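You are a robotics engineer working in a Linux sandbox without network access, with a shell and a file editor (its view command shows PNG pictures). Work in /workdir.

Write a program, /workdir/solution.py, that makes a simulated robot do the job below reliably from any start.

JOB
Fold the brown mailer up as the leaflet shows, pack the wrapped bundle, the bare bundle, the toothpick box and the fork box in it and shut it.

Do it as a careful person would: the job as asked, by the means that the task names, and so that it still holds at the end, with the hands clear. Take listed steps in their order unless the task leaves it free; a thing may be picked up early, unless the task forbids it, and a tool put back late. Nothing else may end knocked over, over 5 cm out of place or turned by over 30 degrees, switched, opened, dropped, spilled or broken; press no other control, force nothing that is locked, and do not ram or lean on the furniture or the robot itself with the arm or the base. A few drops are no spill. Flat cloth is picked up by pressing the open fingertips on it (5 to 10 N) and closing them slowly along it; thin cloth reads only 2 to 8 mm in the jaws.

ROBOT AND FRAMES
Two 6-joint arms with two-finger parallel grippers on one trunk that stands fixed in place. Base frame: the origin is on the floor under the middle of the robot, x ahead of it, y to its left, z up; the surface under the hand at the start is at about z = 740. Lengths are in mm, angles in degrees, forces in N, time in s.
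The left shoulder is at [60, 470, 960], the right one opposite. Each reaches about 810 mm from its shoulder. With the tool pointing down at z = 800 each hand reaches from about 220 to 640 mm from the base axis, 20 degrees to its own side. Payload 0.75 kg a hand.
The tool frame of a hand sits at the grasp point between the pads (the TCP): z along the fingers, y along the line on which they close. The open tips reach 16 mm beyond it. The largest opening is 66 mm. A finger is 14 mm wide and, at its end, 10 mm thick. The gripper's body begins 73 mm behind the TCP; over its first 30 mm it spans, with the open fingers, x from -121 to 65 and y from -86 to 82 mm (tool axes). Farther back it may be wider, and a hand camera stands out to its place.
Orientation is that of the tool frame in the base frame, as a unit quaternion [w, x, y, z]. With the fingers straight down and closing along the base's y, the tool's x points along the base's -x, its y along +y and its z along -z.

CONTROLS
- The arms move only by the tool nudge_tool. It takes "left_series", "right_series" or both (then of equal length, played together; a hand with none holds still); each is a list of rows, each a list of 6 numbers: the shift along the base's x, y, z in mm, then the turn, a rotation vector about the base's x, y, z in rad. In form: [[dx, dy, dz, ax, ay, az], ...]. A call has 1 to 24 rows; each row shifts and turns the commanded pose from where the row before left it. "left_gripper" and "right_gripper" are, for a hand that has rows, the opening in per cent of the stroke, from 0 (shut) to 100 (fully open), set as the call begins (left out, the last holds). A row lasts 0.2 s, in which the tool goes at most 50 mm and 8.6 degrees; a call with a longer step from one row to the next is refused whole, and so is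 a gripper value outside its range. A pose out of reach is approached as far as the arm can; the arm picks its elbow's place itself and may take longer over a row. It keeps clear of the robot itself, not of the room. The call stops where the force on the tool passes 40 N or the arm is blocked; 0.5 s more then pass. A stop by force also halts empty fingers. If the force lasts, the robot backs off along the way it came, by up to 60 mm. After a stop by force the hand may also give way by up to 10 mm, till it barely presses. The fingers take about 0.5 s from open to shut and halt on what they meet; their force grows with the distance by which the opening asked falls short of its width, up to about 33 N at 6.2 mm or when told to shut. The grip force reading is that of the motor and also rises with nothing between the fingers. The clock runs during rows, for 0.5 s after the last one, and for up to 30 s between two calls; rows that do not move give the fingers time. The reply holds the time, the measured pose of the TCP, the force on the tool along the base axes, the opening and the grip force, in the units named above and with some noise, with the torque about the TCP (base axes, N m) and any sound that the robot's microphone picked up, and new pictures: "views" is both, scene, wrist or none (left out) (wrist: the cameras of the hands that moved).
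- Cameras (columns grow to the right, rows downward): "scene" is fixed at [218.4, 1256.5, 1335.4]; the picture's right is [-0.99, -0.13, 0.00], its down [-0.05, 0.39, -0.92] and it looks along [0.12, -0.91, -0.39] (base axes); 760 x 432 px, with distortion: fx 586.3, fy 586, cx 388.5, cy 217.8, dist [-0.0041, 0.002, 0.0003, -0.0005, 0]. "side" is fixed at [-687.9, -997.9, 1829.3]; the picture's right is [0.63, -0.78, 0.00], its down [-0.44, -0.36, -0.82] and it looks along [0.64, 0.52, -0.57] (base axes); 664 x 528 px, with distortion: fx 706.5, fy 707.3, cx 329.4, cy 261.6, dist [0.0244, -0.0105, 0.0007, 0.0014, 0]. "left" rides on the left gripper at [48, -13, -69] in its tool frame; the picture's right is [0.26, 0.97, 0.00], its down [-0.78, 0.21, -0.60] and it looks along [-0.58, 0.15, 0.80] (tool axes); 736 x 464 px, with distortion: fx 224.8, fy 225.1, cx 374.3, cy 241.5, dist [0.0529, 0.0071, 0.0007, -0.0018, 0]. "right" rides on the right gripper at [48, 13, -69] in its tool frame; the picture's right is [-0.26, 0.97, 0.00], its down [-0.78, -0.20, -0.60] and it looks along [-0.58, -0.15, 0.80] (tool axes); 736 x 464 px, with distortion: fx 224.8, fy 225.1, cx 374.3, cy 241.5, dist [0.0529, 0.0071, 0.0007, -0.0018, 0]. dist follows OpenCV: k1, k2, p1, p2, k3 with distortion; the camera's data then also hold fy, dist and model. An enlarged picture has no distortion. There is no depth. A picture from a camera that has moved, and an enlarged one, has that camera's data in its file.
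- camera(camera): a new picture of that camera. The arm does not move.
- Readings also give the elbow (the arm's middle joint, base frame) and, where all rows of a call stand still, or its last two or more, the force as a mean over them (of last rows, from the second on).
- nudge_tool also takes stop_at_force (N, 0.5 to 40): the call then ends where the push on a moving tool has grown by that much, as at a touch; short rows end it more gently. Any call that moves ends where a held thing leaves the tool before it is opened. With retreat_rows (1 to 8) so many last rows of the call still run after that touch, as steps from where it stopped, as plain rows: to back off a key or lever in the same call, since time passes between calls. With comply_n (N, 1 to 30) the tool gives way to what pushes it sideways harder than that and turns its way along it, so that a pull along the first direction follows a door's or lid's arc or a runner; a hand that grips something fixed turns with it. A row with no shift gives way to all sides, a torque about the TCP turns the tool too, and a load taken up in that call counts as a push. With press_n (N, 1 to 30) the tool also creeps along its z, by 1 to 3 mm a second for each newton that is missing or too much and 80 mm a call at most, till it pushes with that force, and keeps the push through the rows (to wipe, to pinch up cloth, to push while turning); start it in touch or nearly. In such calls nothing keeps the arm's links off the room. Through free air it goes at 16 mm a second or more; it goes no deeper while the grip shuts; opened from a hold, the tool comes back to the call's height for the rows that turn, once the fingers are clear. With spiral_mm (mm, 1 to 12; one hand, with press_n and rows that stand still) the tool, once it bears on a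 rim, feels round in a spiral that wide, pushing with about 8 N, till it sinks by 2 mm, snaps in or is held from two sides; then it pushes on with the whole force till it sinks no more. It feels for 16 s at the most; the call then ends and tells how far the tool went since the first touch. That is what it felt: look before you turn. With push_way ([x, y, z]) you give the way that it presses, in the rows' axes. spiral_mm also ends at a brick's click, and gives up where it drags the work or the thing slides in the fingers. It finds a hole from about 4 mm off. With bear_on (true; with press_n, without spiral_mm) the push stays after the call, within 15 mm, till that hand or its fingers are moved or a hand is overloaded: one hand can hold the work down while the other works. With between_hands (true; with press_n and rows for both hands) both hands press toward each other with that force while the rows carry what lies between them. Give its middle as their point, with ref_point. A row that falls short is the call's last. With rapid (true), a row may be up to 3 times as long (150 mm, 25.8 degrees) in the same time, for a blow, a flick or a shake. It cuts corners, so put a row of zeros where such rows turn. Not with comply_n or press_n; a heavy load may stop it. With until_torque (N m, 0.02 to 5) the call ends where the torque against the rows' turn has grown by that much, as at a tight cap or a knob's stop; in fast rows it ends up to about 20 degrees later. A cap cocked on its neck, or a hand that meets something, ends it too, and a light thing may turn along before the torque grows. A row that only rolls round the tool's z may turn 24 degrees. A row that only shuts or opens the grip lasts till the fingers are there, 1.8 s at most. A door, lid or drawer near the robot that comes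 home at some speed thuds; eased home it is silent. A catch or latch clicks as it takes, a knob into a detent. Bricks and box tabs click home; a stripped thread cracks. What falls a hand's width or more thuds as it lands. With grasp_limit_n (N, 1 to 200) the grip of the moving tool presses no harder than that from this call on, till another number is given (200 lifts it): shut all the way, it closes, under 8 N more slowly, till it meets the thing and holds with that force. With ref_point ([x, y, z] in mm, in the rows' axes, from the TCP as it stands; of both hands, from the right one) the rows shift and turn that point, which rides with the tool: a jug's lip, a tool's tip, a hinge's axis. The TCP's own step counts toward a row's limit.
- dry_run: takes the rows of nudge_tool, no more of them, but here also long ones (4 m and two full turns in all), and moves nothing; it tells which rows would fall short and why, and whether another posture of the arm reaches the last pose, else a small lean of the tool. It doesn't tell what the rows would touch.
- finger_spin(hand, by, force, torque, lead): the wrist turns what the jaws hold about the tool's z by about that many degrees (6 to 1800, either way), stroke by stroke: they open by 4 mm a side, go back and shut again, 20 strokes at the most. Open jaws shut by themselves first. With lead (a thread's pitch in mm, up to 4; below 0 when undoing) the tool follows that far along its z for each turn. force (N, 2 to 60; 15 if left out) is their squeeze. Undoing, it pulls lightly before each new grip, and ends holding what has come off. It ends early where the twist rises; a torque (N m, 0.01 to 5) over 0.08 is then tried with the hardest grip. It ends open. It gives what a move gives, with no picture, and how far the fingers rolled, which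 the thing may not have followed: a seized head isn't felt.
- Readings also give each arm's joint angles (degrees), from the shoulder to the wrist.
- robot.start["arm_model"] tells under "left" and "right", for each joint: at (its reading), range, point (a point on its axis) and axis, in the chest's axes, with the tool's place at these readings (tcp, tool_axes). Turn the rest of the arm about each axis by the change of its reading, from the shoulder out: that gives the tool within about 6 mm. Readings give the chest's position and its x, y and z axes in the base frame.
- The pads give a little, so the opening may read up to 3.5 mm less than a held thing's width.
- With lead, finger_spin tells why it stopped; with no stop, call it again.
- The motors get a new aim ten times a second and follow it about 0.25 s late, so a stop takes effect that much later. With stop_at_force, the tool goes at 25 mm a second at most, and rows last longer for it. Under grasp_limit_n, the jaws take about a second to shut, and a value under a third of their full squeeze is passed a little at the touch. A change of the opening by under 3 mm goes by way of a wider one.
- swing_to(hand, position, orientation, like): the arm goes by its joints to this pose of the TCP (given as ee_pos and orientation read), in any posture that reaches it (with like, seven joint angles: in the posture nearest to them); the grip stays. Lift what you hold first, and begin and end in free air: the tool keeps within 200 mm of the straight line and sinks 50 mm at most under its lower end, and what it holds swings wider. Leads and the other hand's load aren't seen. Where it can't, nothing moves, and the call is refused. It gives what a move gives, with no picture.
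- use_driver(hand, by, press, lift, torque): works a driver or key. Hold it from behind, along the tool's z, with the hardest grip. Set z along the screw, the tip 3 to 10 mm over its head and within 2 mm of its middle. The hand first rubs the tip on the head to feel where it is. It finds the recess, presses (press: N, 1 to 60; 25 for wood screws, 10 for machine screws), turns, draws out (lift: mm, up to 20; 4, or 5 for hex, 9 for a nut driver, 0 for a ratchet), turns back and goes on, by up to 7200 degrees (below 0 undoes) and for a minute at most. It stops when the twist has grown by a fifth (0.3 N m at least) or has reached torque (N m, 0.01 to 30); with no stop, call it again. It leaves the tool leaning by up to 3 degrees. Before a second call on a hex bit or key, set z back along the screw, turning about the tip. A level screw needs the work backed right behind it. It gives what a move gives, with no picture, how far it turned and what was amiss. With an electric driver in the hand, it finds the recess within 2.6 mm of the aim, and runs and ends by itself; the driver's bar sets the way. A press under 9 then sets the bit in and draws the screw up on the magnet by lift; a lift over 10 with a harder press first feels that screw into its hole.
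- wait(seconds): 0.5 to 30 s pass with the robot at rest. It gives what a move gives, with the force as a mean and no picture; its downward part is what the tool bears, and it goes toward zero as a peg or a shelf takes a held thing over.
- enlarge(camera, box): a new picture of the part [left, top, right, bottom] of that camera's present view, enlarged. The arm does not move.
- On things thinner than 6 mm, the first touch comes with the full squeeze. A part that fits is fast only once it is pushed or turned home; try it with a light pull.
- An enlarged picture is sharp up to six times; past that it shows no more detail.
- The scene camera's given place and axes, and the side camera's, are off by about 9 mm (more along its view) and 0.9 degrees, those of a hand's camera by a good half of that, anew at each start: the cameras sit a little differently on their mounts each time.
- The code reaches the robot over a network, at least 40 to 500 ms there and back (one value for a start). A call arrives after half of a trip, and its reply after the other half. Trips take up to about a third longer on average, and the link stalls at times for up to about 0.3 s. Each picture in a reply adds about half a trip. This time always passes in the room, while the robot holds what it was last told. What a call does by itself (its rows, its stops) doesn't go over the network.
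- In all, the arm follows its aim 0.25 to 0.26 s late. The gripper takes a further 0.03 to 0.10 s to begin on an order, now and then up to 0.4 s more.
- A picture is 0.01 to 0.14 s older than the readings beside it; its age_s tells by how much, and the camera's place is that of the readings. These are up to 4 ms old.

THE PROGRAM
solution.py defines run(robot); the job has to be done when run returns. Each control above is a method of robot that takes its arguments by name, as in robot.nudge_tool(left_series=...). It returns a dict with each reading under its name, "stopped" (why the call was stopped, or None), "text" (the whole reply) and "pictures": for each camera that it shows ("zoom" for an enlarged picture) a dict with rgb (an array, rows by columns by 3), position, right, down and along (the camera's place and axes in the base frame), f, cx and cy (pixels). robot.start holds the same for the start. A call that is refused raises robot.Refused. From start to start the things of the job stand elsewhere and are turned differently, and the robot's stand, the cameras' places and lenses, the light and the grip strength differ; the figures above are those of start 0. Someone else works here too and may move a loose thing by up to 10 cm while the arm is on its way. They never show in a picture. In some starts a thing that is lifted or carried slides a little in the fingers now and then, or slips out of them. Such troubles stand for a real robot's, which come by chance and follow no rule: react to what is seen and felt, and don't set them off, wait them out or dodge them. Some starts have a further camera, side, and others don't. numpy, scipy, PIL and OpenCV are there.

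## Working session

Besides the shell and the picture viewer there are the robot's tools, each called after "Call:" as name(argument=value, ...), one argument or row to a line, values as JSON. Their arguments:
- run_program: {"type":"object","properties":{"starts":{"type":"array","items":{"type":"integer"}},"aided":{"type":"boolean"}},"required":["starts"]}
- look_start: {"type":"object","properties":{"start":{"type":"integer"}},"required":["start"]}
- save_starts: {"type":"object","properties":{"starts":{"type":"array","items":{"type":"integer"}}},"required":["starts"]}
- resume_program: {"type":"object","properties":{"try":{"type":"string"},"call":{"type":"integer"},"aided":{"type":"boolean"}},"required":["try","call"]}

Start 0 reads:
time_s: 0.0
left_ee_pos: [324.3, 142.0, 1007.5]
left_orientation: [-0.004, 0.0, 1.0, 0.004]
left_ft_force: [-0.5, -0.6, 0.0]
left_torque: [0.01, 0.01, 0.02]
left_opening: 66.3
left_gripper_force: 0.1
left_joint angles: [51.1, 13.0, 0.0, 83.1, 0.1, 84.6, 51.0]
left_elbow: [139.6, 372.4, 1236.9]
right_ee_pos: [333.5, -118.1, 1052.0]
right_orientation: [-0.004, 0.0, 1.0, -0.005]
right_ft_force: [0.5, 0.4, -1.3]
right_torque: [-0.02, 0.02, 0.01]
right_opening: 66.2
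right_gripper_force: 0.1
right_joint angles: [52.1, 18.0, 0.0, 67.3, 0.0, 95.5, 52.1]
right_elbow: [152.2, -351.8, 1225.9]
chest position: [-0.1, 0.0, 959.9]
chest axes: [[1.0, 0.0004, 0.0], [-0.0004, 1.0, 0.0], [0.0, 0.0, 1.0]]
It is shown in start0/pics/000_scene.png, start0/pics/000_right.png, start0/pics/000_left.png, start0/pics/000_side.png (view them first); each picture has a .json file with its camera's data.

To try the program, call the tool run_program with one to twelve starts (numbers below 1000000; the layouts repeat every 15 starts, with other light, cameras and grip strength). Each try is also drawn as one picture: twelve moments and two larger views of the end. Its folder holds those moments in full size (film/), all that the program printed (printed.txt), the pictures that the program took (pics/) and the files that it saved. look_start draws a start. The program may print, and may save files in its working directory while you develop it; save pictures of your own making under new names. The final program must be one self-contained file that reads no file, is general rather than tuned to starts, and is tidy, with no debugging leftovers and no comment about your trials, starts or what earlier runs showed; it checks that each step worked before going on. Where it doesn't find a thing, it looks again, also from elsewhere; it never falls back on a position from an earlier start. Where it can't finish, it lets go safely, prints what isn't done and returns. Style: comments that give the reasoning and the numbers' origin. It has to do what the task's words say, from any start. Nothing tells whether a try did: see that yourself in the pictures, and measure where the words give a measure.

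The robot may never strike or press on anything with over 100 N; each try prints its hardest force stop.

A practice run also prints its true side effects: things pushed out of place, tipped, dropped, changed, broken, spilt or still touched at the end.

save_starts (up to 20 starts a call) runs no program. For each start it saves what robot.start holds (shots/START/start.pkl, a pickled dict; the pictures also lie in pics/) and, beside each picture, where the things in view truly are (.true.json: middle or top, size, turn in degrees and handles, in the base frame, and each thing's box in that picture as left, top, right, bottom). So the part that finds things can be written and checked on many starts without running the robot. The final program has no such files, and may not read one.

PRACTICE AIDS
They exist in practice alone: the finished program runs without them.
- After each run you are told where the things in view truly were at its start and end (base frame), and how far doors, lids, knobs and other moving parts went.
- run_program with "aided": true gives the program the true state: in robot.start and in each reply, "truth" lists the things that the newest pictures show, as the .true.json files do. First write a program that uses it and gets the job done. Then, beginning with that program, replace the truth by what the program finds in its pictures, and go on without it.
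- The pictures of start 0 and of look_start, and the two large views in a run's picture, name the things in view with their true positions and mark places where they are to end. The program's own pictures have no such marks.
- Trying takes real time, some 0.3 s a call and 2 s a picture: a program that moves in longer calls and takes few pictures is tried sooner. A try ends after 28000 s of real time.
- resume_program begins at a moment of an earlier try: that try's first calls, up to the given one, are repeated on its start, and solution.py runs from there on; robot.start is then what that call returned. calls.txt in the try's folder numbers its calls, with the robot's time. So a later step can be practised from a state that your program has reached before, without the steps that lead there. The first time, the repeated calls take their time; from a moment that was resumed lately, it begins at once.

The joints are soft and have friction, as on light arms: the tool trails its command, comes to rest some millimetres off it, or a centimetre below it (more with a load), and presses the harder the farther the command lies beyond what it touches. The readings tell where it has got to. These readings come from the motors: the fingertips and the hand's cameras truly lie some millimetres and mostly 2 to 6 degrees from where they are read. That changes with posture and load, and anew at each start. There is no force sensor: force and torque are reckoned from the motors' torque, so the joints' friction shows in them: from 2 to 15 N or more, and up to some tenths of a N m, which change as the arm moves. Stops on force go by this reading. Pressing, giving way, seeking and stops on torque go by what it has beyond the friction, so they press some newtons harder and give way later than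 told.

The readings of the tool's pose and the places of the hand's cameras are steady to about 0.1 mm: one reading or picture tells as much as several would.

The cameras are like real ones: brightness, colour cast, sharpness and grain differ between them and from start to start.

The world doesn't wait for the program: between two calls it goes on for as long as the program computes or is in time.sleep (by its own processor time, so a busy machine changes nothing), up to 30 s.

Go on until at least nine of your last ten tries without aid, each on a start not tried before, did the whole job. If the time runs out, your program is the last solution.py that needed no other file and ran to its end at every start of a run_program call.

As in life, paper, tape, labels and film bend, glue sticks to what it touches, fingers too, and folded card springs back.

```bash
cd /workdir; ls -laR . | head -60; nproc; free -g; python3 -c "import numpy, scipy, cv2, PIL; print(numpy.__version__, scipy.__version__, cv2.__version__, PIL.__version__)"; python3 --version
```

```text
.:
total 16
drwxr-xr-x  4 agent agent 4096 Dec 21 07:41 .
drwxr-xr-x 22 root  root  4096 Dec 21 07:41 ..
drwxr-xr-x  2 agent agent 4096 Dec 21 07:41 pics
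drwxr-xr-x  3 agent agent 4096 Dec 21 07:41 start0

./pics:
total 8
drwxr-xr-x 2 agent agent 4096 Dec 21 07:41 .
drwxr-xr-x 4 agent agent 4096 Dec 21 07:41 ..

./start0:
total 12
drwxr-xr-x 3 agent agent 4096 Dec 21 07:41 .
drwxr-xr-x 4 agent agent 4096 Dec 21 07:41 ..
drwxr-xr-x 2 agent agent 4096 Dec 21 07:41 pics

./start0/pics:
total 1696
drwxr-xr-x 2 agent agent   4096 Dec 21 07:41 .
drwxr-xr-x 3 agent agent   4096 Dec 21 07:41 ..
-rw-r--r-- 1 agent agent    271 Jan  1  1970 000_left.json
-rw-r--r-- 1 agent agent 417596 Jan  1  1970 000_left.png
-rw-r--r-- 1 agent agent    275 Jan  1  1970 000_right.json
-rw-r--r-- 1 agent agent 433949 Jan  1  1970 000_right.png
-rw-r--r-- 1 agent agent    274 Jan  1  1970 000_scene.json
-rw-r--r-- 1 agent agent 411423 Jan  1  1970 000_scene.png
-rw-r--r-- 1 agent agent    274 Jan  1  1970 000_side.json
-rw-r--r-- 1 agent agent 446111 Jan  1  1970 000_side.png
2
               total        used        free      shared  buff/cache   available
Mem:               3           0           3           0           0           3
Swap:              0           0           0
2.3.5 1.16.1 4.12.0 12.3.0
Python 3.13.15
```

View /workdir/start0/pics/000_scene.png

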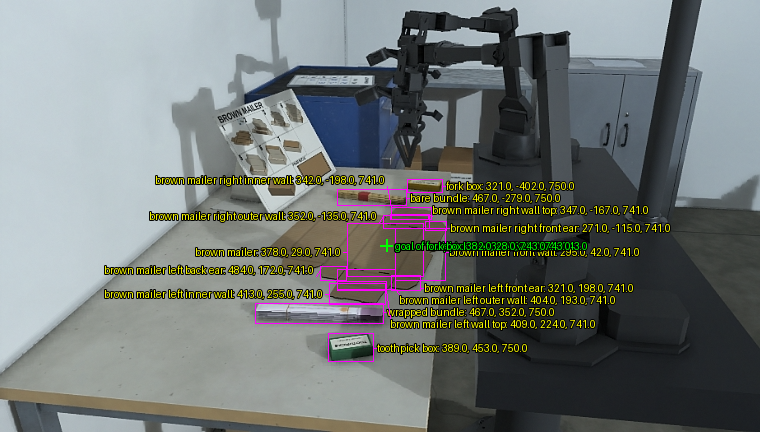

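View /workdir/start0/pics/000_right.png

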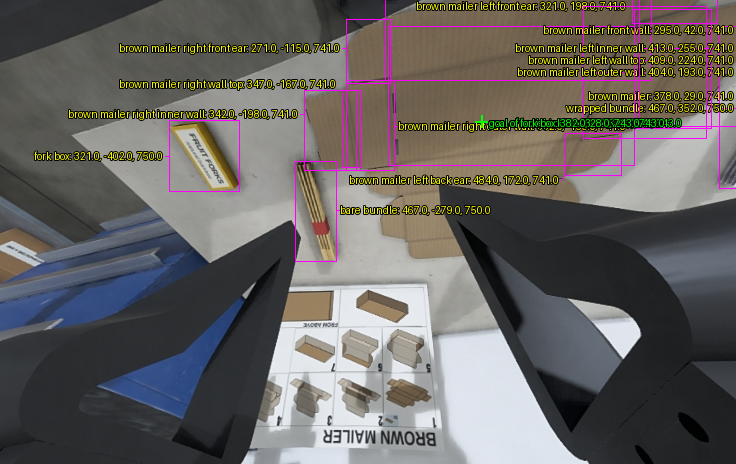

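View /workdir/start0/pics/000_left.png

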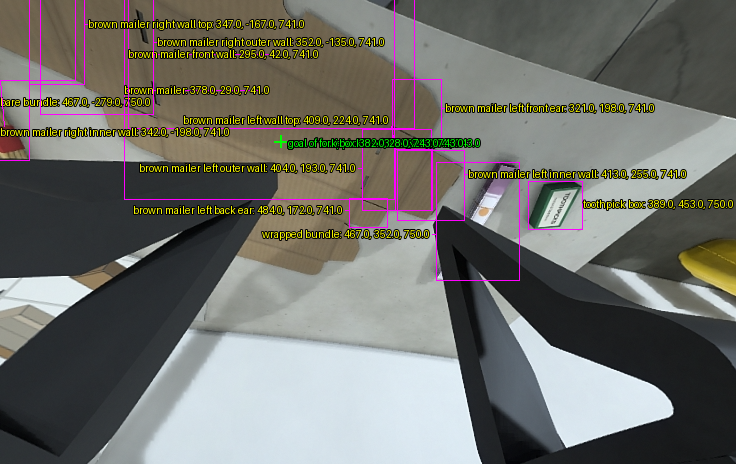

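View /workdir/start0/pics/000_side.png

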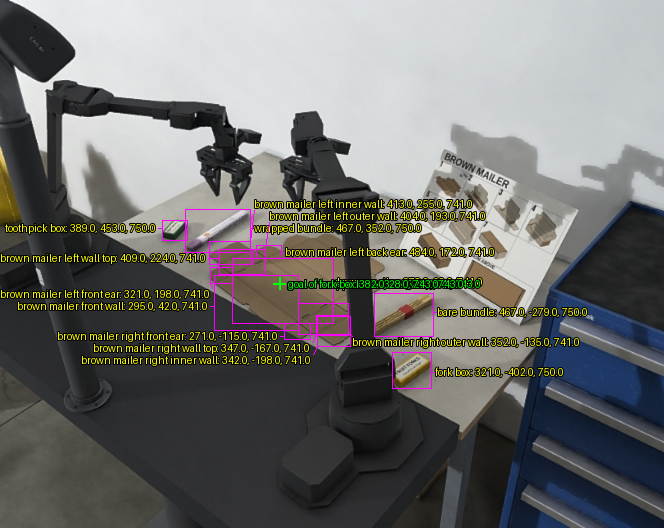

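Call:
save_starts(
  starts=[0,1,2,3,4,5,6,7,8,9,10,11,12,13,14],
)

```text
shots/0: start.pkl, pics/000_scene.true.json, pics/000_right.true.json, pics/000_left.true.json, pics/000_side.true.json
shots/1: start.pkl, pics/000_scene.true.json, pics/000_right.true.json, pics/000_left.true.json, pics/000_side.true.json
shots/2: start.pkl, pics/000_scene.true.json, pics/000_right.true.json, pics/000_left.true.json, pics/000_side.true.json
shots/3: start.pkl, pics/000_scene.true.json, pics/000_right.true.json, pics/000_left.true.json, pics/000_side.true.json
shots/4: start.pkl, pics/000_scene.true.json, pics/000_right.true.json, pics/000_left.true.json, pics/000_side.true.json
shots/5: start.pkl, pics/000_scene.true.json, pics/000_right.true.json, pics/000_left.true.json, pics/000_side.true.json
shots/6: start.pkl, pics/000_scene.true.json, pics/000_right.true.json, pics/000_left.true.json, pics/000_side.true.json
shots/7: start.pkl, pics/000_scene.true.json, pics/000_right.true.json, pics/000_left.true.json, pics/000_side.true.json
shots/8: start.pkl, pics/000_scene.true.json, pics/000_right.true.json, pics/000_left.true.json, pics/000_side.true.json
shots/9: start.pkl, pics/000_scene.true.json, pics/000_right.true.json, pics/000_left.true.json, pics/000_side.true.json
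shots/10: start.pkl, pics/000_scene.true.json, pics/000_right.true.json, pics/000_left.true.json, pics/000_side.true.json
shots/11: start.pkl, pics/000_scene.true.json, pics/000_right.true.json, pics/000_left.true.json, pics/000_side.true.json
shots/12: start.pkl, pics/000_scene.true.json, pics/000_right.true.json, pics/000_left.true.json, pics/000_side.true.json
shots/13: start.pkl, pics/000_scene.true.json, pics/000_right.true.json, pics/000_left.true.json, pics/000_side.true.json
shots/14: start.pkl, pics/000_scene.true.json, pics/000_right.true.json, pics/000_left.true.json, pics/000_side.true.json
```

```bash
cd /workdir; cat start0/pics/*.json; echo; ls -R shots | head -40
```

```text
{"position": [278.1, 128.9, 1077.6], "right": [-0.258, 0.9661, 0.0104], "down": [0.7799, 0.2019, 0.5925], "along": [0.5703, 0.161, -0.8055], "f": 224.8, "cx": 374.3, "cy": 241.5, "fy": 225.1, "dist": [0.0529, 0.0071, 0.0007, -0.0018, 0], "model": "radial", "age_s": 0.03}{"position": [286.4, -104.4, 1122.3], "right": [0.2532, 0.9673, -0.0129], "down": [0.7812, -0.1966, 0.5925], "along": [0.5706, -0.16, -0.8055], "f": 224.8, "cx": 374.3, "cy": 241.5, "fy": 225.1, "dist": [0.0529, 0.0071, 0.0007, -0.0018, 0], "model": "radial", "age_s": 0.032}{"position": [218.4, 1256.5, 1335.4], "right": [-0.9916, -0.1291, 0.0], "down": [-0.0502, 0.3857, -0.9212], "along": [0.119, -0.9135, -0.389], "f": 586.3, "cx": 388.5, "cy": 217.8, "fy": 586.0, "dist": [-0.0041, 0.002, 0.0003, -0.0005, 0], "model": "radial", "age_s": 0.067}{"position": [-687.9, -997.9, 1829.3], "right": [0.6263, -0.7796, 0.0], "down": [-0.4424, -0.3554, -0.8234], "along": [0.642, 0.5157, -0.5674], "f": 706.5, "cx": 329.4, "cy": 261.6, "fy": 707.3, "dist": [0.0244, -0.0105, 0.0007, 0.0014, 0], "model": "radial", "age_s": 0.09}
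shots:
0
1
10
11
12
13
14
2
3
4
5
6
7
8
9

shots/0:
pics
start.pkl

shots/0/pics:
000_left.json
000_left.png
000_left.true.json
000_right.json
000_right.png
000_right.true.json
000_scene.json
000_scene.png
000_scene.true.json
000_side.json
000_side.png
000_side.true.json

shots/1:
pics
start.pkl

shots/1/pics:
```

```bash
cd /workdir; cat shots/0/pics/000_scene.true.json; echo; python3 -c "
import pickle,pprint
d=pickle.load(open('shots/0/start.pkl','rb'))
for k,v in d.items():
    if k=='pictures':
        for c,p in v.items(): print(c,{a:(b if a!='rgb' else b.shape) for a,b in p.items()})
    else: print(k, v)
"
```

```text
{"time_s": 0.0, "things": [{"name": "brown mailer", "centre": [378.0, 29.0, 741.0], "size": [274.0, 111.0, 3.0], "yaw": -99.0, "tilt": 0, "foot_top_z": [740.0, 743.0], "box": [347, 223, 423, 276]}, {"name": "wrapped bundle", "centre": [467.0, 352.0, 750.0], "size": [26.0, 240.0, 20.0], "yaw": -87.0, "tilt": 0, "foot_top_z": [740.0, 760.0], "box": [255, 303, 383, 323]}, {"name": "brown mailer inside", "top": [382.0, 28.0, 743.0], "size": [230.0, 84.0], "yaw": -99.0}, {"name": "bare bundle", "centre": [467.0, -279.0, 750.0], "size": [25.0, 205.0, 20.0], "yaw": -101.0, "tilt": 0, "foot_top_z": [740.0, 760.0], "box": [337, 189, 406, 205]}, {"name": "toothpick box", "centre": [389.0, 453.0, 750.0], "size": [72.0, 40.0, 20.0], "yaw": 21.0, "tilt": 0, "foot_top_z": [740.0, 760.0], "box": [328, 333, 373, 361]}, {"name": "fork box", "centre": [321.0, -402.0, 750.0], "size": [98.0, 40.0, 20.0], "yaw": -8.0, "tilt": 0, "foot_top_z": [740.0, 760.0], "box": [407, 179, 442, 192]}, {"name": "brown mailer left front ear", "centre": [321.0, 198.0, 741.0], "handles": [[328.0, 216.0, 741.0]], "moves": "turns", "axis": [0.99, -0.16, 0.0], "pivot": [315.0, 174.0, 741.0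], "now": -0.0, "shut_open": [90.0, 0.0], "box": [391, 275, 420, 290]}, {"name": "brown mailer front wall", "centre": [295.0, 42.0, 741.0], "moves": "turns", "axis": [0.16, 0.99, 0.0], "pivot": [323.0, 37.0, 741.0], "now": -0.0, "shut_open": [90.0, 0.0], "box": [395, 228, 445, 280]}, {"name": "brown mailer left outer wall", "centre": [404.0, 193.0, 741.0], "moves": "turns", "axis": [0.99, -0.16, 0.0], "pivot": [399.0, 164.0, 741.0], "now": 0.0, "shut_open": [90.0, 0.0], "box": [337, 269, 395, 289]}, {"name": "brown mailer left wall top", "centre": [409.0, 224.0, 741.0], "moves": "turns", "axis": [0.99, -0.16, 0.0], "pivot": [408.0, 221.0, 741.0], "now": 0.0, "shut_open": [90.0, 0.0], "box": [337, 281, 386, 290]}, {"name": "brown mailer left inner wall", "centre": [413.0, 255.0, 741.0], "handles": [[417.0, 275.0, 741.0]], "moves": "turns", "axis": [0.99, -0.16, 0.0], "pivot": [409.0, 227.0, 741.0], "now": 0.0, "shut_open": [90.0, 0.0], "box": [329, 283, 385, 304]}, {"name": "brown mailer right outer wall", "centre": [352.0, -135.0, 741.0], "moves": "turns", "axis": [-0.99, 0.16, 0.0], "pivot": [356.0, -107.0, 741.0], "now": 0.0, "shut_open": [90.0, 0.0], "box": [383, 215, 429, 228]}, {"name": "brown mailer left back ear", "centre": [484.0, 172.0, 741.0], "handles": [[483.0, 192.0, 741.0]], "moves": "turns", "axis": [0.99, -0.16, 0.0], "pivot": [482.0, 148.0, 741.0], "now": 0.0, "shut_open": [90.0, 0.0], "box": [320, 266, 346, 280]}, {"name": "brown mailer right wall top", "centre": [347.0, -167.0, 741.0], "moves": "turns", "axis": [-0.99, 0.16, 0.0], "pivot": [347.0, -163.0, 741.0], "now": 0.0, "shut_open": [90.0, 0.0], "box": [390, 214, 428, 219]}, {"name": "brown mailer right front ear", "centre": [271.0, -115.0, 741.0], "handles": [[272.0, -134.0, 741.0]], "moves": "turns",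 "axis": [-0.99, 0.16, 0.0], "pivot": [273.0, -90.0, 741.0], "now": -0.0, "shut_open": [90.0, 0.0], "box": [425, 221, 446, 230]}, {"name": "brown mailer right inner wall", "centre": [342.0, -198.0, 741.0], "handles": [[338.0, -218.0, 741.0]], "moves": "turns", "axis": [-0.99, 0.16, 0.0], "pivot": [346.0, -170.0, 741.0], "now": 0.0, "shut_open": [90.0, 0.0], "box": [391, 207, 431, 219]}]}
stopped None
text time_s: 0.0
left_ee_pos: [324.3, 142.0, 1007.5]
left_orientation: [-0.004, 0.0, 1.0, 0.004]
left_ft_force: [-0.5, -0.6, 0.0]
left_torque: [0.01, 0.01, 0.02]
left_opening: 66.3
left_gripper_force: 0.1
left_joint angles: [51.1, 13.0, 0.0, 83.1, 0.1, 84.6, 51.0]
left_elbow: [139.6, 372.4, 1236.9]
right_ee_pos: [333.5, -118.1, 1052.0]
right_orientation: [-0.004, 0.0, 1.0, -0.005]
right_ft_force: [0.5, 0.4, -1.3]
right_torque: [-0.02, 0.02, 0.01]
right_opening: 66.2
right_gripper_force: 0.1
right_joint angles: [52.1, 18.0, 0.0, 67.3, 0.0, 95.5, 52.1]
right_elbow: [152.2, -351.8, 1225.9]
chest position: [-0.1, 0.0, 959.9]
chest axes: [[1.0, 0.0004, 0.0], [-0.0004, 1.0, 0.0], [0.0, 0.0, 1.0]]
time_s 0.0
left_ee_pos [324.3, 142.0, 1007.5]
left_orientation [-0.004, 0.0, 1.0, 0.004]
left_ft_force [-0.5, -0.6, 0.0]
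left_torque [0.01, 0.01, 0.02]
left_opening 66.3
left_gripper_force 0.1
left_joint angles [51.1, 13.0, 0.0, 83.1, 0.1, 84.6, 51.0]
left_elbow [139.6, 372.4, 1236.9]
right_ee_pos [333.5, -118.1, 1052.0]
right_orientation [-0.004, 0.0, 1.0, -0.005]
right_ft_force [0.5, 0.4, -1.3]
right_torque [-0.02, 0.02, 0.01]
right_opening 66.2
right_gripper_force 0.1
right_joint angles [52.1, 18.0, 0.0, 67.3, 0.0, 95.5, 52.1]
right_elbow [152.2, -351.8, 1225.9]
chest position [-0.1, 0.0, 959.9]
chest axes [[1.0, 0.0004, 0.0], [-0.0004, 1.0, 0.0], [0.0, 0.0, 1.0]]
scene {'position': array([ 218.4, 1256.5, 1335.4]), 'right': array([-0.9916, -0.1291,  0.    ]), 'down': array([-0.0502,  0.3857, -0.9212]), 'along': array([ 0.119 , -0.9135, -0.389 ]), 'f': 586.3, 'cx': 388.5, 'cy': 217.8, 'fy': 586.0, 'dist': array([-0.0041,  0.002 ,  0.0003, -0.0005,  0.    ]), 'model': 'radial', 'age_s': 0.067, 'rgb': (432, 760, 3)}
right {'position': array([ 286.4, -104.4, 1122.3]), 'right': array([ 0.2532,  0.9673, -0.0129]), 'down': array([ 0.7812, -0.1966,  0.5925]), 'along': array([ 0.5706, -0.16  , -0.8055]), 'f': 224.8, 'cx': 374.3, 'cy': 241.5, 'fy': 225.1, 'dist': array([ 0.0529,  0.0071,  0.0007, -0.0018,  0.    ]), 'model': 'radial', 'age_s': 0.032, 'rgb': (464, 736, 3)}
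left {'position': array([ 278.1,  128.9, 1077.6]), 'right': array([-0.258 ,  0.9661,  0.0104]), 'down': array([0.7799, 0.2019, 0.5925]), 'along': array([ 0.5703,  0.161 , -0.8055]), 'f': 224.8, 'cx': 374.3, 'cy': 241.5, 'fy': 225.1, 'dist': array([ 0.0529,  0.0071,  0.0007, -0.0018,  0.    ]), 'model': 'radial', 'age_s': 0.03, 'rgb': (464, 736, 3)}
side {'position': array([-687.9, -997.9, 1829.3]), 'right': array([ 0.6263, -0.7796,  0.    ]), 'down': array([-0.4424, -0.3554, -0.8234]), 'along': array([ 0.642 ,  0.5157, -0.5674]), 'f': 706.5, 'cx': 329.4, 'cy': 261.6, 'fy': 707.3, 'dist': array([ 0.0244, -0.0105,  0.0007,  0.0014,  0.    ]), 'model': 'radial', 'age_s': 0.09, 'rgb': (528, 664, 3)}
arm_model {'left': {'at': [51.11, 12.99, 0.0, 83.09, 0.06, 84.64, 51.04], 'range': [[-175.0, 175.0], [-104.0, 70.0], [0.0, 0.0], [2.0, 178.0], [-175.0, 175.0], [-105.0, 126.0], [-175.0, 175.0]], 'point': [[60.0, 470.0, -48.0], [60.0, 470.0, 0.0], [60.0, 470.0, 0.0], [138.8, 372.4, 278.9], [263.6, 217.6, 257.8], [326.1, 140.2, 247.2], [325.1, 141.1, 142.5]], 'axis': [[0.0, 0.0, -1.0], [0.7783, 0.6278, 0.0], [0.0, 0.0, 0.0], [0.7783, 0.6278, 0.0], [-0.6243, 0.774, 0.1058], [0.7783, 0.6279, -0.0011], [0.0087, -0.009, 0.9999]], 'slides': [False, False, False, False, False, False, False], 'tcp': [324.4, 142.0, 47.5], 'tool_axes': [[-1.0, 0.0003, 0.0079], [0.0003, 1.0, 0.009], [-0.0079, 0.009, -0.9999]]}, 'right': {'at': [52.12, 17.99, 0.0, 67.3, 0.05, 95.52, 52.05], 'range': [[-175.0, 175.0], [-104.0, 70.0], [0.0, 0.0], [2.0, 178.0], [-175.0, 175.0], [-105.0, 126.0], [-175.0, 175.0]], 'point': [[60.0, -470.0, -48.1], [60.0, -470.0, 0.0], [60.0, -470.0, 0.0], [151.7, -352.2, 266.9], [274.0, -194.8, 283.4], [335.2, -116.2, 291.6], [334.3, -117.3, 186.8]], 'axis': [[0.0, 0.0, 1.0], [-0.7893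, 0.614, 0.0], [0.0, 0.0, 0.0], [-0.7893, 0.614, 0.0], [0.6119, 0.7866, 0.0821], [-0.7894, 0.6139, 0.0008], [-0.0093, -0.0107, -0.9999]], 'slides': [False, False, False, False, False, False, False], 'tcp': [333.4, -118.3, 91.9], 'tool_axes': [[-1.0, -0.0004, 0.0085], [-0.0005, 0.9999, -0.0106], [-0.0085, -0.0107, -0.9999]]}}
```

View /workdir/shots/0/pics/000_scene.png

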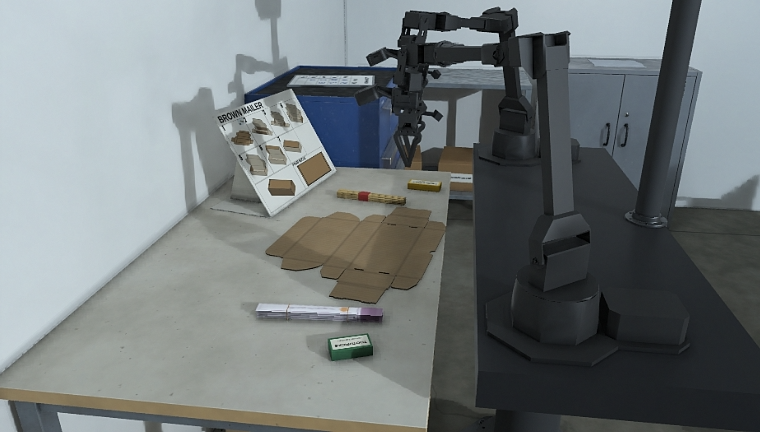

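View /workdir/shots/0/pics/000_right.png

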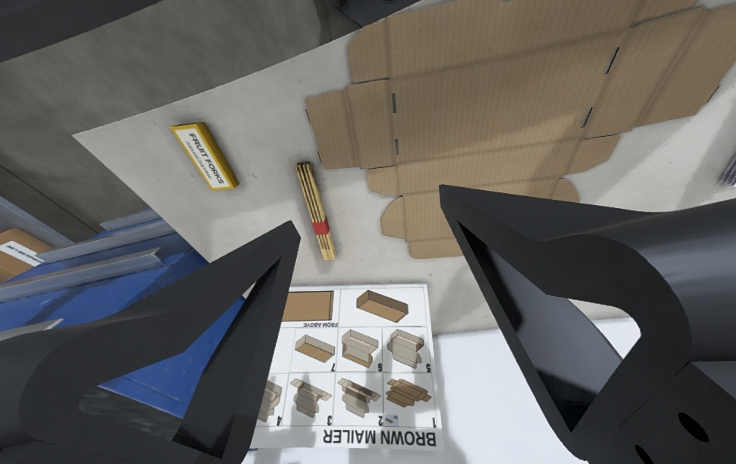

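```bash
cd /workdir; mkdir -p tmp; cat > tmp/mont.py <<'E'
import cv2, numpy as np, json, glob
ims=[cv2.resize(cv2.imread(f'shots/{i}/pics/000_scene.png'),(608,346)) for i in range(15)]
for i,m in enumerate(ims): cv2.putText(m,str(i),(5,25),0,0.9,(0,0,255),2)
cv2.imwrite('tmp/m_scene.png',np.vstack([np.hstack(ims[r*3:r*3+3]) for r in range(5)]))
for i in range(15):
    T={}
    for f in glob.glob(f'shots/{i}/pics/*.true.json'):
        for t in json.load(open(f))['things']: T[t['name']]=t
    print(i, json.load(open(f'shots/{i}/pics/000_scene.json'))['position'])
    for n,t in T.items():
        if 'size' in t: print('   ',n,t.get('centre',t.get('top')),t['size'],t['yaw'])
    if i==0:
        for n,t in T.items(): print(n,t)
E
python3 tmp/mont.py
```

```text
0 [218.4, 1256.5, 1335.4]
    brown mailer [378.0, 29.0, 741.0] [274.0, 111.0, 3.0] -99.0
    wrapped bundle [467.0, 352.0, 750.0] [26.0, 240.0, 20.0] -87.0
    brown mailer inside [382.0, 28.0, 743.0] [230.0, 84.0] -99.0
    bare bundle [467.0, -279.0, 750.0] [25.0, 205.0, 20.0] -101.0
    toothpick box [389.0, 453.0, 750.0] [72.0, 40.0, 20.0] 21.0
    fork box [321.0, -402.0, 750.0] [98.0, 40.0, 20.0] -8.0
brown mailer {'name': 'brown mailer', 'centre': [378.0, 29.0, 741.0], 'size': [274.0, 111.0, 3.0], 'yaw': -99.0, 'tilt': 0, 'foot_top_z': [740.0, 743.0], 'box': [124, -18, 394, 199]}
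wrapped bundle {'name': 'wrapped bundle', 'centre': [467.0, 352.0, 750.0], 'size': [26.0, 240.0, 20.0], 'yaw': -87.0, 'tilt': 0, 'foot_top_z': [740.0, 760.0], 'box': [436, 162, 519, 280]}
brown mailer inside {'name': 'brown mailer inside', 'top': [382.0, 28.0, 743.0], 'size': [230.0, 84.0], 'yaw': -99.0}
bare bundle {'name': 'bare bundle', 'centre': [467.0, -279.0, 750.0], 'size': [25.0, 205.0, 20.0], 'yaw': -101.0, 'tilt': 0, 'foot_top_z': [740.0, 760.0], 'box': [-90, -11, 29, 160]}
toothpick box {'name': 'toothpick box', 'centre': [389.0, 453.0, 750.0], 'size': [72.0, 40.0, 20.0], 'yaw': 21.0, 'tilt': 0, 'foot_top_z': [740.0, 760.0], 'box': [528, 181, 582, 229]}
fork box {'name': 'fork box', 'centre': [321.0, -402.0, 750.0], 'size': [98.0, 40.0, 20.0], 'yaw': -8.0, 'tilt': 0, 'foot_top_z': [740.0, 760.0]}
brown mailer left front ear {'name': 'brown mailer left front ear', 'centre': [321.0, 198.0, 741.0], 'handles': [[328.0, 216.0, 741.0]], 'moves': 'turns', 'axis': [0.99, -0.16, 0.0], 'pivot': [315.0, 174.0, 741.0], 'now': -0.0, 'shut_open': [90.0, 0.0], 'box': [392, 79, 441, 141]}
brown mailer front wall {'name': 'brown mailer front wall', 'centre': [295.0, 42.0, 741.0], 'moves': 'turns', 'axis': [0.16, 0.99, 0.0], 'pivot': [323.0, 37.0, 741.0], 'now': -0.0, 'shut_open': [90.0, 0.0], 'box': [128, -17, 414, 128]}
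brown mailer left outer wall {'name': 'brown mailer left outer wall', 'centre': [404.0, 193.0, 741.0], 'moves': 'turns', 'axis': [0.99, -0.16, 0.0], 'pivot': [399.0, 164.0, 741.0], 'now': 0.0, 'shut_open': [90.0, 0.0], 'box': [362, 129, 431, 210]}
brown mailer left wall top {'name': 'brown mailer left wall top', 'centre': [409.0, 224.0, 741.0], 'moves': 'turns', 'axis': [0.99, -0.16, 0.0], 'pivot': [408.0, 221.0, 741.0], 'now': 0.0, 'shut_open': [90.0, 0.0], 'box': [395, 149, 432, 210]}
brown mailer left inner wall {'name': 'brown mailer left inner wall', 'centre': [413.0, 255.0, 741.0], 'handles': [[417.0, 275.0, 741.0]], 'moves': 'turns', 'axis': [0.99, -0.16, 0.0], 'pivot': [409.0, 227.0, 741.0], 'now': 0.0, 'shut_open': [90.0, 0.0], 'box': [397, 150, 464, 220]}
brown mailer right outer wall {'name': 'brown mailer right outer wall', 'centre': [352.0, -135.0, 741.0], 'moves': 'turns', 'axis': [-0.99, 0.16, 0.0], 'pivot': [356.0, -107.0, 741.0], 'now': 0.0, 'shut_open': [90.0, 0.0], 'box': [40, -30, 153, 114]}
brown mailer left back ear {'name': 'brown mailer left back ear', 'centre': [484.0, 172.0, 741.0], 'handles': [[483.0, 192.0, 741.0]], 'moves': 'turns', 'axis': [0.99, -0.16, 0.0], 'pivot': [482.0, 148.0, 741.0], 'now': 0.0, 'shut_open': [90.0, 0.0], 'box': [349, 198, 387, 227]}
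brown mailer right wall top {'name': 'brown mailer right wall top', 'centre': [347.0, -167.0, 741.0], 'moves': 'turns', 'axis': [-0.99, 0.16, 0.0], 'pivot': [347.0, -163.0, 741.0], 'now': 0.0, 'shut_open': [90.0, 0.0], 'box': [29, -32, 84, 84]}
brown mailer right front ear {'name': 'brown mailer right front ear', 'centre': [271.0, -115.0, 741.0], 'handles': [[272.0, -134.0, 741.0]], 'moves': 'turns', 'axis': [-0.99, 0.16, 0.0], 'pivot': [273.0, -90.0, 741.0], 'now': -0.0, 'shut_open': [90.0, 0.0]}
brown mailer right inner wall {'name': 'brown mailer right inner wall', 'centre': [342.0, -198.0, 741.0], 'handles': [[338.0, -218.0, 741.0]], 'moves': 'turns', 'axis': [-0.99, 0.16, 0.0], 'pivot': [346.0, -170.0, 741.0], 'now': 0.0, 'shut_open': [90.0, 0.0], 'box': [-66, -48, 75, 80]}
1 [171.9, 1261.2, 1112.4]
    brown mailer [376.0, 35.0, 741.0] [274.0, 111.0, 3.0] -90.0
    wrapped bundle [386.0, 353.0, 750.0] [26.0, 240.0, 20.0] -100.0
    brown mailer inside [380.0, 35.0, 743.0] [230.0, 84.0] -90.0
    bare bundle [456.0, -250.0, 750.0] [25.0, 205.0, 20.0] -67.0
    toothpick box [459.0, 463.0, 750.0] [72.0, 40.0, 20.0] -8.0
    fork box [357.0, -410.0, 750.0] [98.0, 40.0, 20.0] -32.0
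2 [131.8, 864.7, 1196.6]
    brown mailer [400.0, 6.0, 741.0] [274.0, 111.0, 3.0] -95.0
    wrapped bundle [418.0, 308.0, 750.0] [26.0, 240.0, 20.0] -85.0
    brown mailer inside [404.0, 6.0, 743.0] [230.0, 84.0] -95.0
    bare bundle [540.0, -281.0, 750.0] [25.0, 205.0, 20.0] -113.0
    toothpick box [492.0, 436.0, 750.0] [72.0, 40.0, 20.0] -27.0
    fork box [337.0, -375.0, 750.0] [98.0, 40.0, 20.0] -34.0
3 [210.2, 794.7, 1207.0]
    brown mailer [370.0, 8.0, 741.0] [274.0, 111.0, 3.0] -104.0
    wrapped bundle [516.0, 339.0, 750.0] [26.0, 240.0, 20.0] -77.0
    brown mailer inside [374.0, 7.0, 743.0] [230.0, 84.0] -104.0
    bare bundle [422.0, -272.0, 750.0] [25.0, 205.0, 20.0] -75.0
    toothpick box [324.0, 351.0, 750.0] [72.0, 40.0, 20.0] -23.0
    fork box [344.0, -398.0, 750.0] [98.0, 40.0, 20.0] -14.0
4 [271.3, -958.5, 1225.8]
    brown mailer [379.0, 57.0, 741.0] [274.0, 111.0, 3.0] -99.0
    wrapped bundle [453.0, 365.0, 750.0] [26.0, 240.0, 20.0] -85.0
    brown mailer inside [383.0, 56.0, 743.0] [230.0, 84.0] -99.0
    bare bundle [526.0, -305.0, 750.0] [25.0, 205.0, 20.0] -96.0
    toothpick box [355.0, 471.0, 750.0] [72.0, 40.0, 20.0] -35.0
    fork box [414.0, -402.0, 750.0] [98.0, 40.0, 20.0] -6.0
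5 [118.4, -894.6, 1243.4]
    brown mailer [380.0, 41.0, 741.0] [274.0, 111.0, 3.0] -90.0
    wrapped bundle [555.0, 271.0, 750.0] [26.0, 240.0, 20.0] -117.0
    brown mailer inside [384.0, 41.0, 743.0] [230.0, 84.0] -90.0
    bare bundle [467.0, -269.0, 750.0] [25.0, 205.0, 20.0] -78.0
    toothpick box [413.0, 426.0, 750.0] [72.0, 40.0, 20.0] 31.0
    fork box [370.0, -360.0, 750.0] [98.0, 40.0, 20.0] -12.0
6 [106.4, 898.8, 1196.2]
    brown mailer [370.0, -15.0, 741.0] [274.0, 111.0, 3.0] -79.0
    wrapped bundle [433.0, 307.0, 750.0] [26.0, 240.0, 20.0] -77.0
    brown mailer inside [374.0, -14.0, 743.0] [230.0, 84.0] -79.0
    bare bundle [471.0, -327.0, 750.0] [25.0, 205.0, 20.0] -90.0
    toothpick box [322.0, 421.0, 750.0] [72.0, 40.0, 20.0] 29.0
    fork box [468.0, -399.0, 750.0] [98.0, 40.0, 20.0] -18.0
7 [75.5, -877.3, 1088.5]
    brown mailer [409.0, 1.0, 741.0] [274.0, 111.0, 3.0] -89.0
    wrapped bundle [488.0, 278.0, 750.0] [26.0, 240.0, 20.0] -105.0
    brown mailer inside [413.0, 1.0, 743.0] [230.0, 84.0] -89.0
    bare bundle [414.0, -311.0, 750.0] [25.0, 205.0, 20.0] -84.0
    toothpick box [399.0, 433.0, 750.0] [72.0, 40.0, 20.0] -28.0
    fork box [406.0, -387.0, 750.0] [98.0, 40.0, 20.0] 22.0
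8 [37.4, -784.5, 1262.5]
    brown mailer [362.0, 15.0, 741.0] [274.0, 111.0, 3.0] -82.0
    wrapped bundle [416.0, 317.0, 750.0] [26.0, 240.0, 20.0] -105.0
    brown mailer inside [366.0, 15.0, 743.0] [230.0, 84.0] -82.0
    bare bundle [493.0, -303.0, 750.0] [25.0, 205.0, 20.0] -83.0
    toothpick box [379.0, 445.0, 750.0] [72.0, 40.0, 20.0] 5.0
    fork box [455.0, -371.0, 750.0] [98.0, 40.0, 20.0] -2.0
9 [181.7, 860.4, 1270.5]
    brown mailer [370.0, 33.0, 741.0] [274.0, 111.0, 3.0] -100.0
    wrapped bundle [472.0, 348.0, 750.0] [26.0, 240.0, 20.0] -86.0
    brown mailer inside [374.0, 32.0, 743.0] [230.0, 84.0] -100.0
    bare bundle [412.0, -275.0, 750.0] [25.0, 205.0, 20.0] -78.0
    toothpick box [310.0, 455.0, 750.0] [72.0, 40.0, 20.0] -4.0
    fork box [390.0, -369.0, 750.0] [98.0, 40.0, 20.0] -3.0
10 [263.2, 953.7, 1237.2]
    brown mailer [389.0, 60.0, 741.0] [274.0, 111.0, 3.0] -104.0
    wrapped bundle [438.0, 356.0, 750.0] [26.0, 240.0, 20.0] -86.0
    brown mailer inside [393.0, 59.0, 743.0] [230.0, 84.0] -104.0
    bare bundle [535.0, -312.0, 750.0] [25.0, 205.0, 20.0] -96.0
    toothpick box [331.0, 457.0, 750.0] [72.0, 40.0, 20.0] -25.0
    fork box [341.0, -411.0, 750.0] [98.0, 40.0, 20.0] 4.0
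11 [155.1, -818.4, 1213.0]
    brown mailer [375.0, 37.0, 741.0] [274.0, 111.0, 3.0] -88.0
    wrapped bundle [442.0, 320.0, 750.0] [26.0, 240.0, 20.0] -114.0
    brown mailer inside [379.0, 37.0, 743.0] [230.0, 84.0] -88.0
    bare bundle [520.0, -213.0, 750.0] [25.0, 205.0, 20.0] -70.0
    toothpick box [456.0, 454.0, 750.0] [72.0, 40.0, 20.0] -21.0
    fork box [508.0, -319.0, 750.0] [98.0, 40.0, 20.0] -12.0
12 [-12.2, 904.0, 1220.6]
    brown mailer [355.0, 32.0, 741.0] [274.0, 111.0, 3.0] -105.0
    wrapped bundle [401.0, 352.0, 750.0] [26.0, 240.0, 20.0] -95.0
    brown mailer inside [358.0, 31.0, 743.0] [230.0, 84.0] -105.0
    bare bundle [521.0, -320.0, 750.0] [25.0, 205.0, 20.0] -86.0
    toothpick box [345.0, 469.0, 750.0] [72.0, 40.0, 20.0] -34.0
    fork box [434.0, -434.0, 750.0] [98.0, 40.0, 20.0] -26.0
13 [208.2, -931.8, 1293.7]
    brown mailer [372.0, -4.0, 741.0] [274.0, 111.0, 3.0] -95.0
    wrapped bundle [518.0, 333.0, 750.0] [26.0, 240.0, 20.0] -109.0
    brown mailer inside [376.0, -4.0, 743.0] [230.0, 84.0] -95.0
    bare bundle [397.0, -315.0, 750.0] [25.0, 205.0, 20.0] -86.0
    toothpick box [442.0, 469.0, 750.0] [72.0, 40.0, 20.0] 22.0
    fork box [456.0, -373.0, 750.0] [98.0, 40.0, 20.0] 1.0
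14 [119.2, -865.5, 1302.5]
    brown mailer [355.0, 4.0, 741.0] [274.0, 111.0, 3.0] -96.0
    wrapped bundle [426.0, 353.0, 750.0] [26.0, 240.0, 20.0] -83.0
    brown mailer inside [359.0, 3.0, 743.0] [230.0, 84.0] -96.0
    bare bundle [498.0, -296.0, 750.0] [25.0, 205.0, 20.0] -77.0
    toothpick box [376.0, 447.0, 750.0] [72.0, 40.0, 20.0] 6.0
    fork box [335.0, -407.0, 750.0] [98.0, 40.0, 20.0] 6.0
```

View /workdir/tmp/m_scene.png

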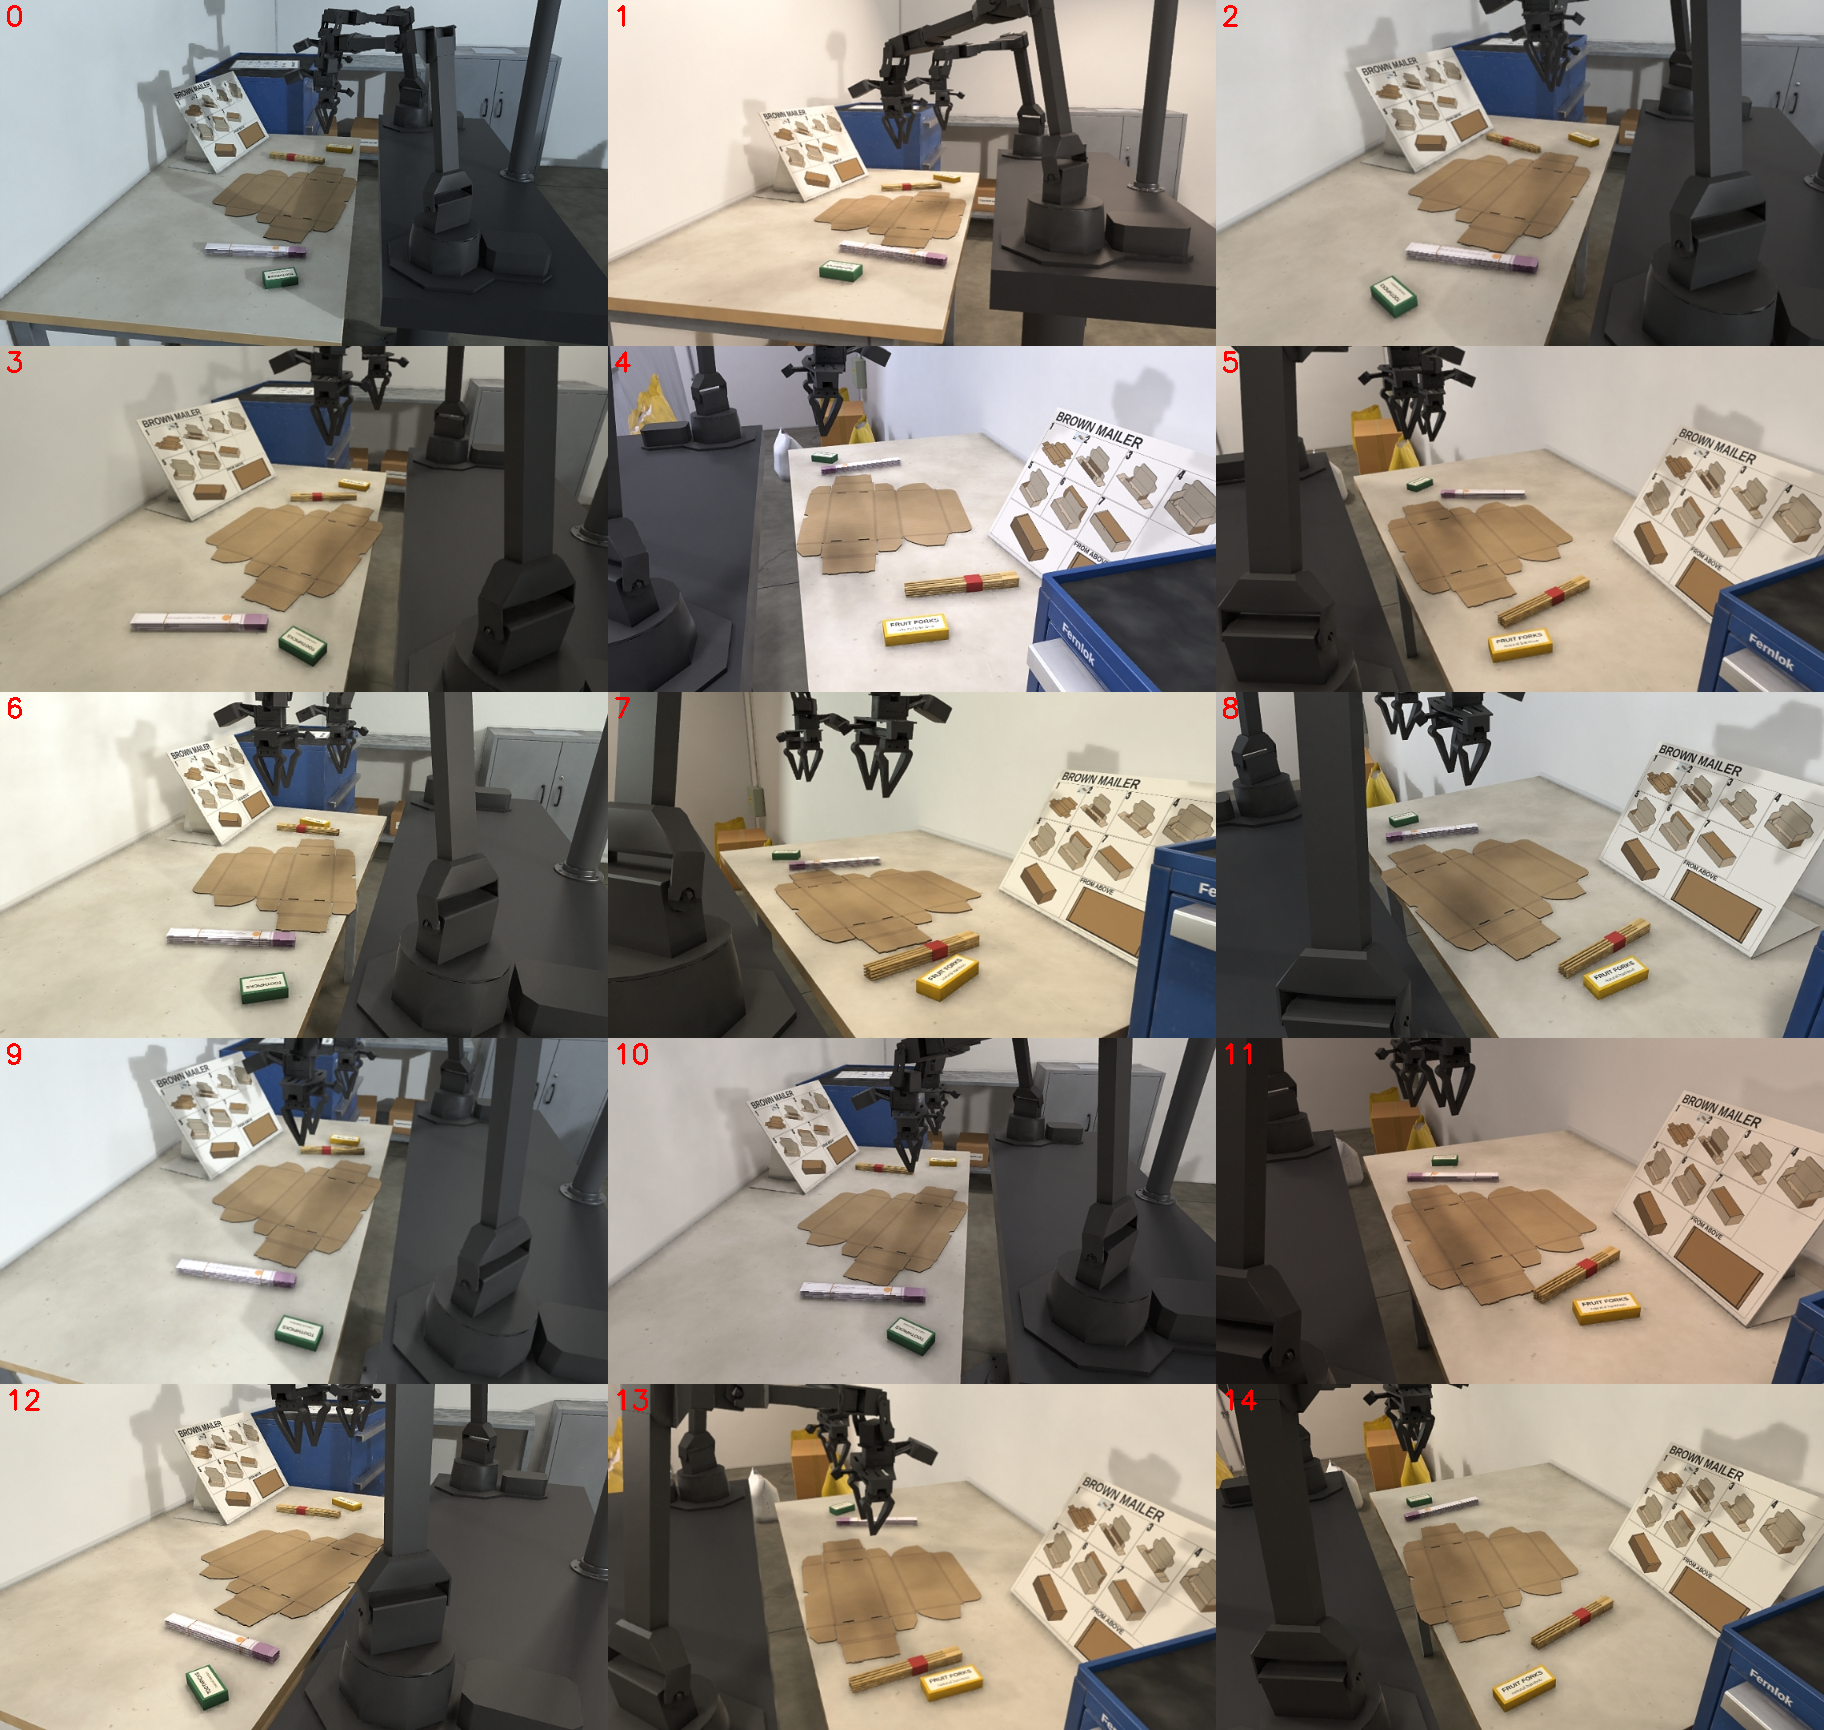

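```bash
cd /workdir; cat > solution.py <<'E'
import numpy as np, json
def run(robot):
    print([k for k in dir(robot) if not k.startswith('_')])
    print(json.dumps(robot.start.get('truth')))
    r=robot.enlarge(camera='scene', box=[480,60,760,380])
    print(r['text'])
    r=robot.enlarge(camera='scene', box=[510,90,650,190])
    r=robot.enlarge(camera='scene', box=[620,110,760,220])
    r=robot.enlarge(camera='scene', box=[490,150,660,260])
    r=robot.enlarge(camera='scene', box=[480,220,720,360])
    r=robot.enlarge(camera='scene', box=[190,140,480,330])
    r=robot.enlarge(camera='right', box=[240,270,450,460])
    print(r.keys())
    print(json.dumps(r.get('truth')))
E
```

```text
(no output)
```

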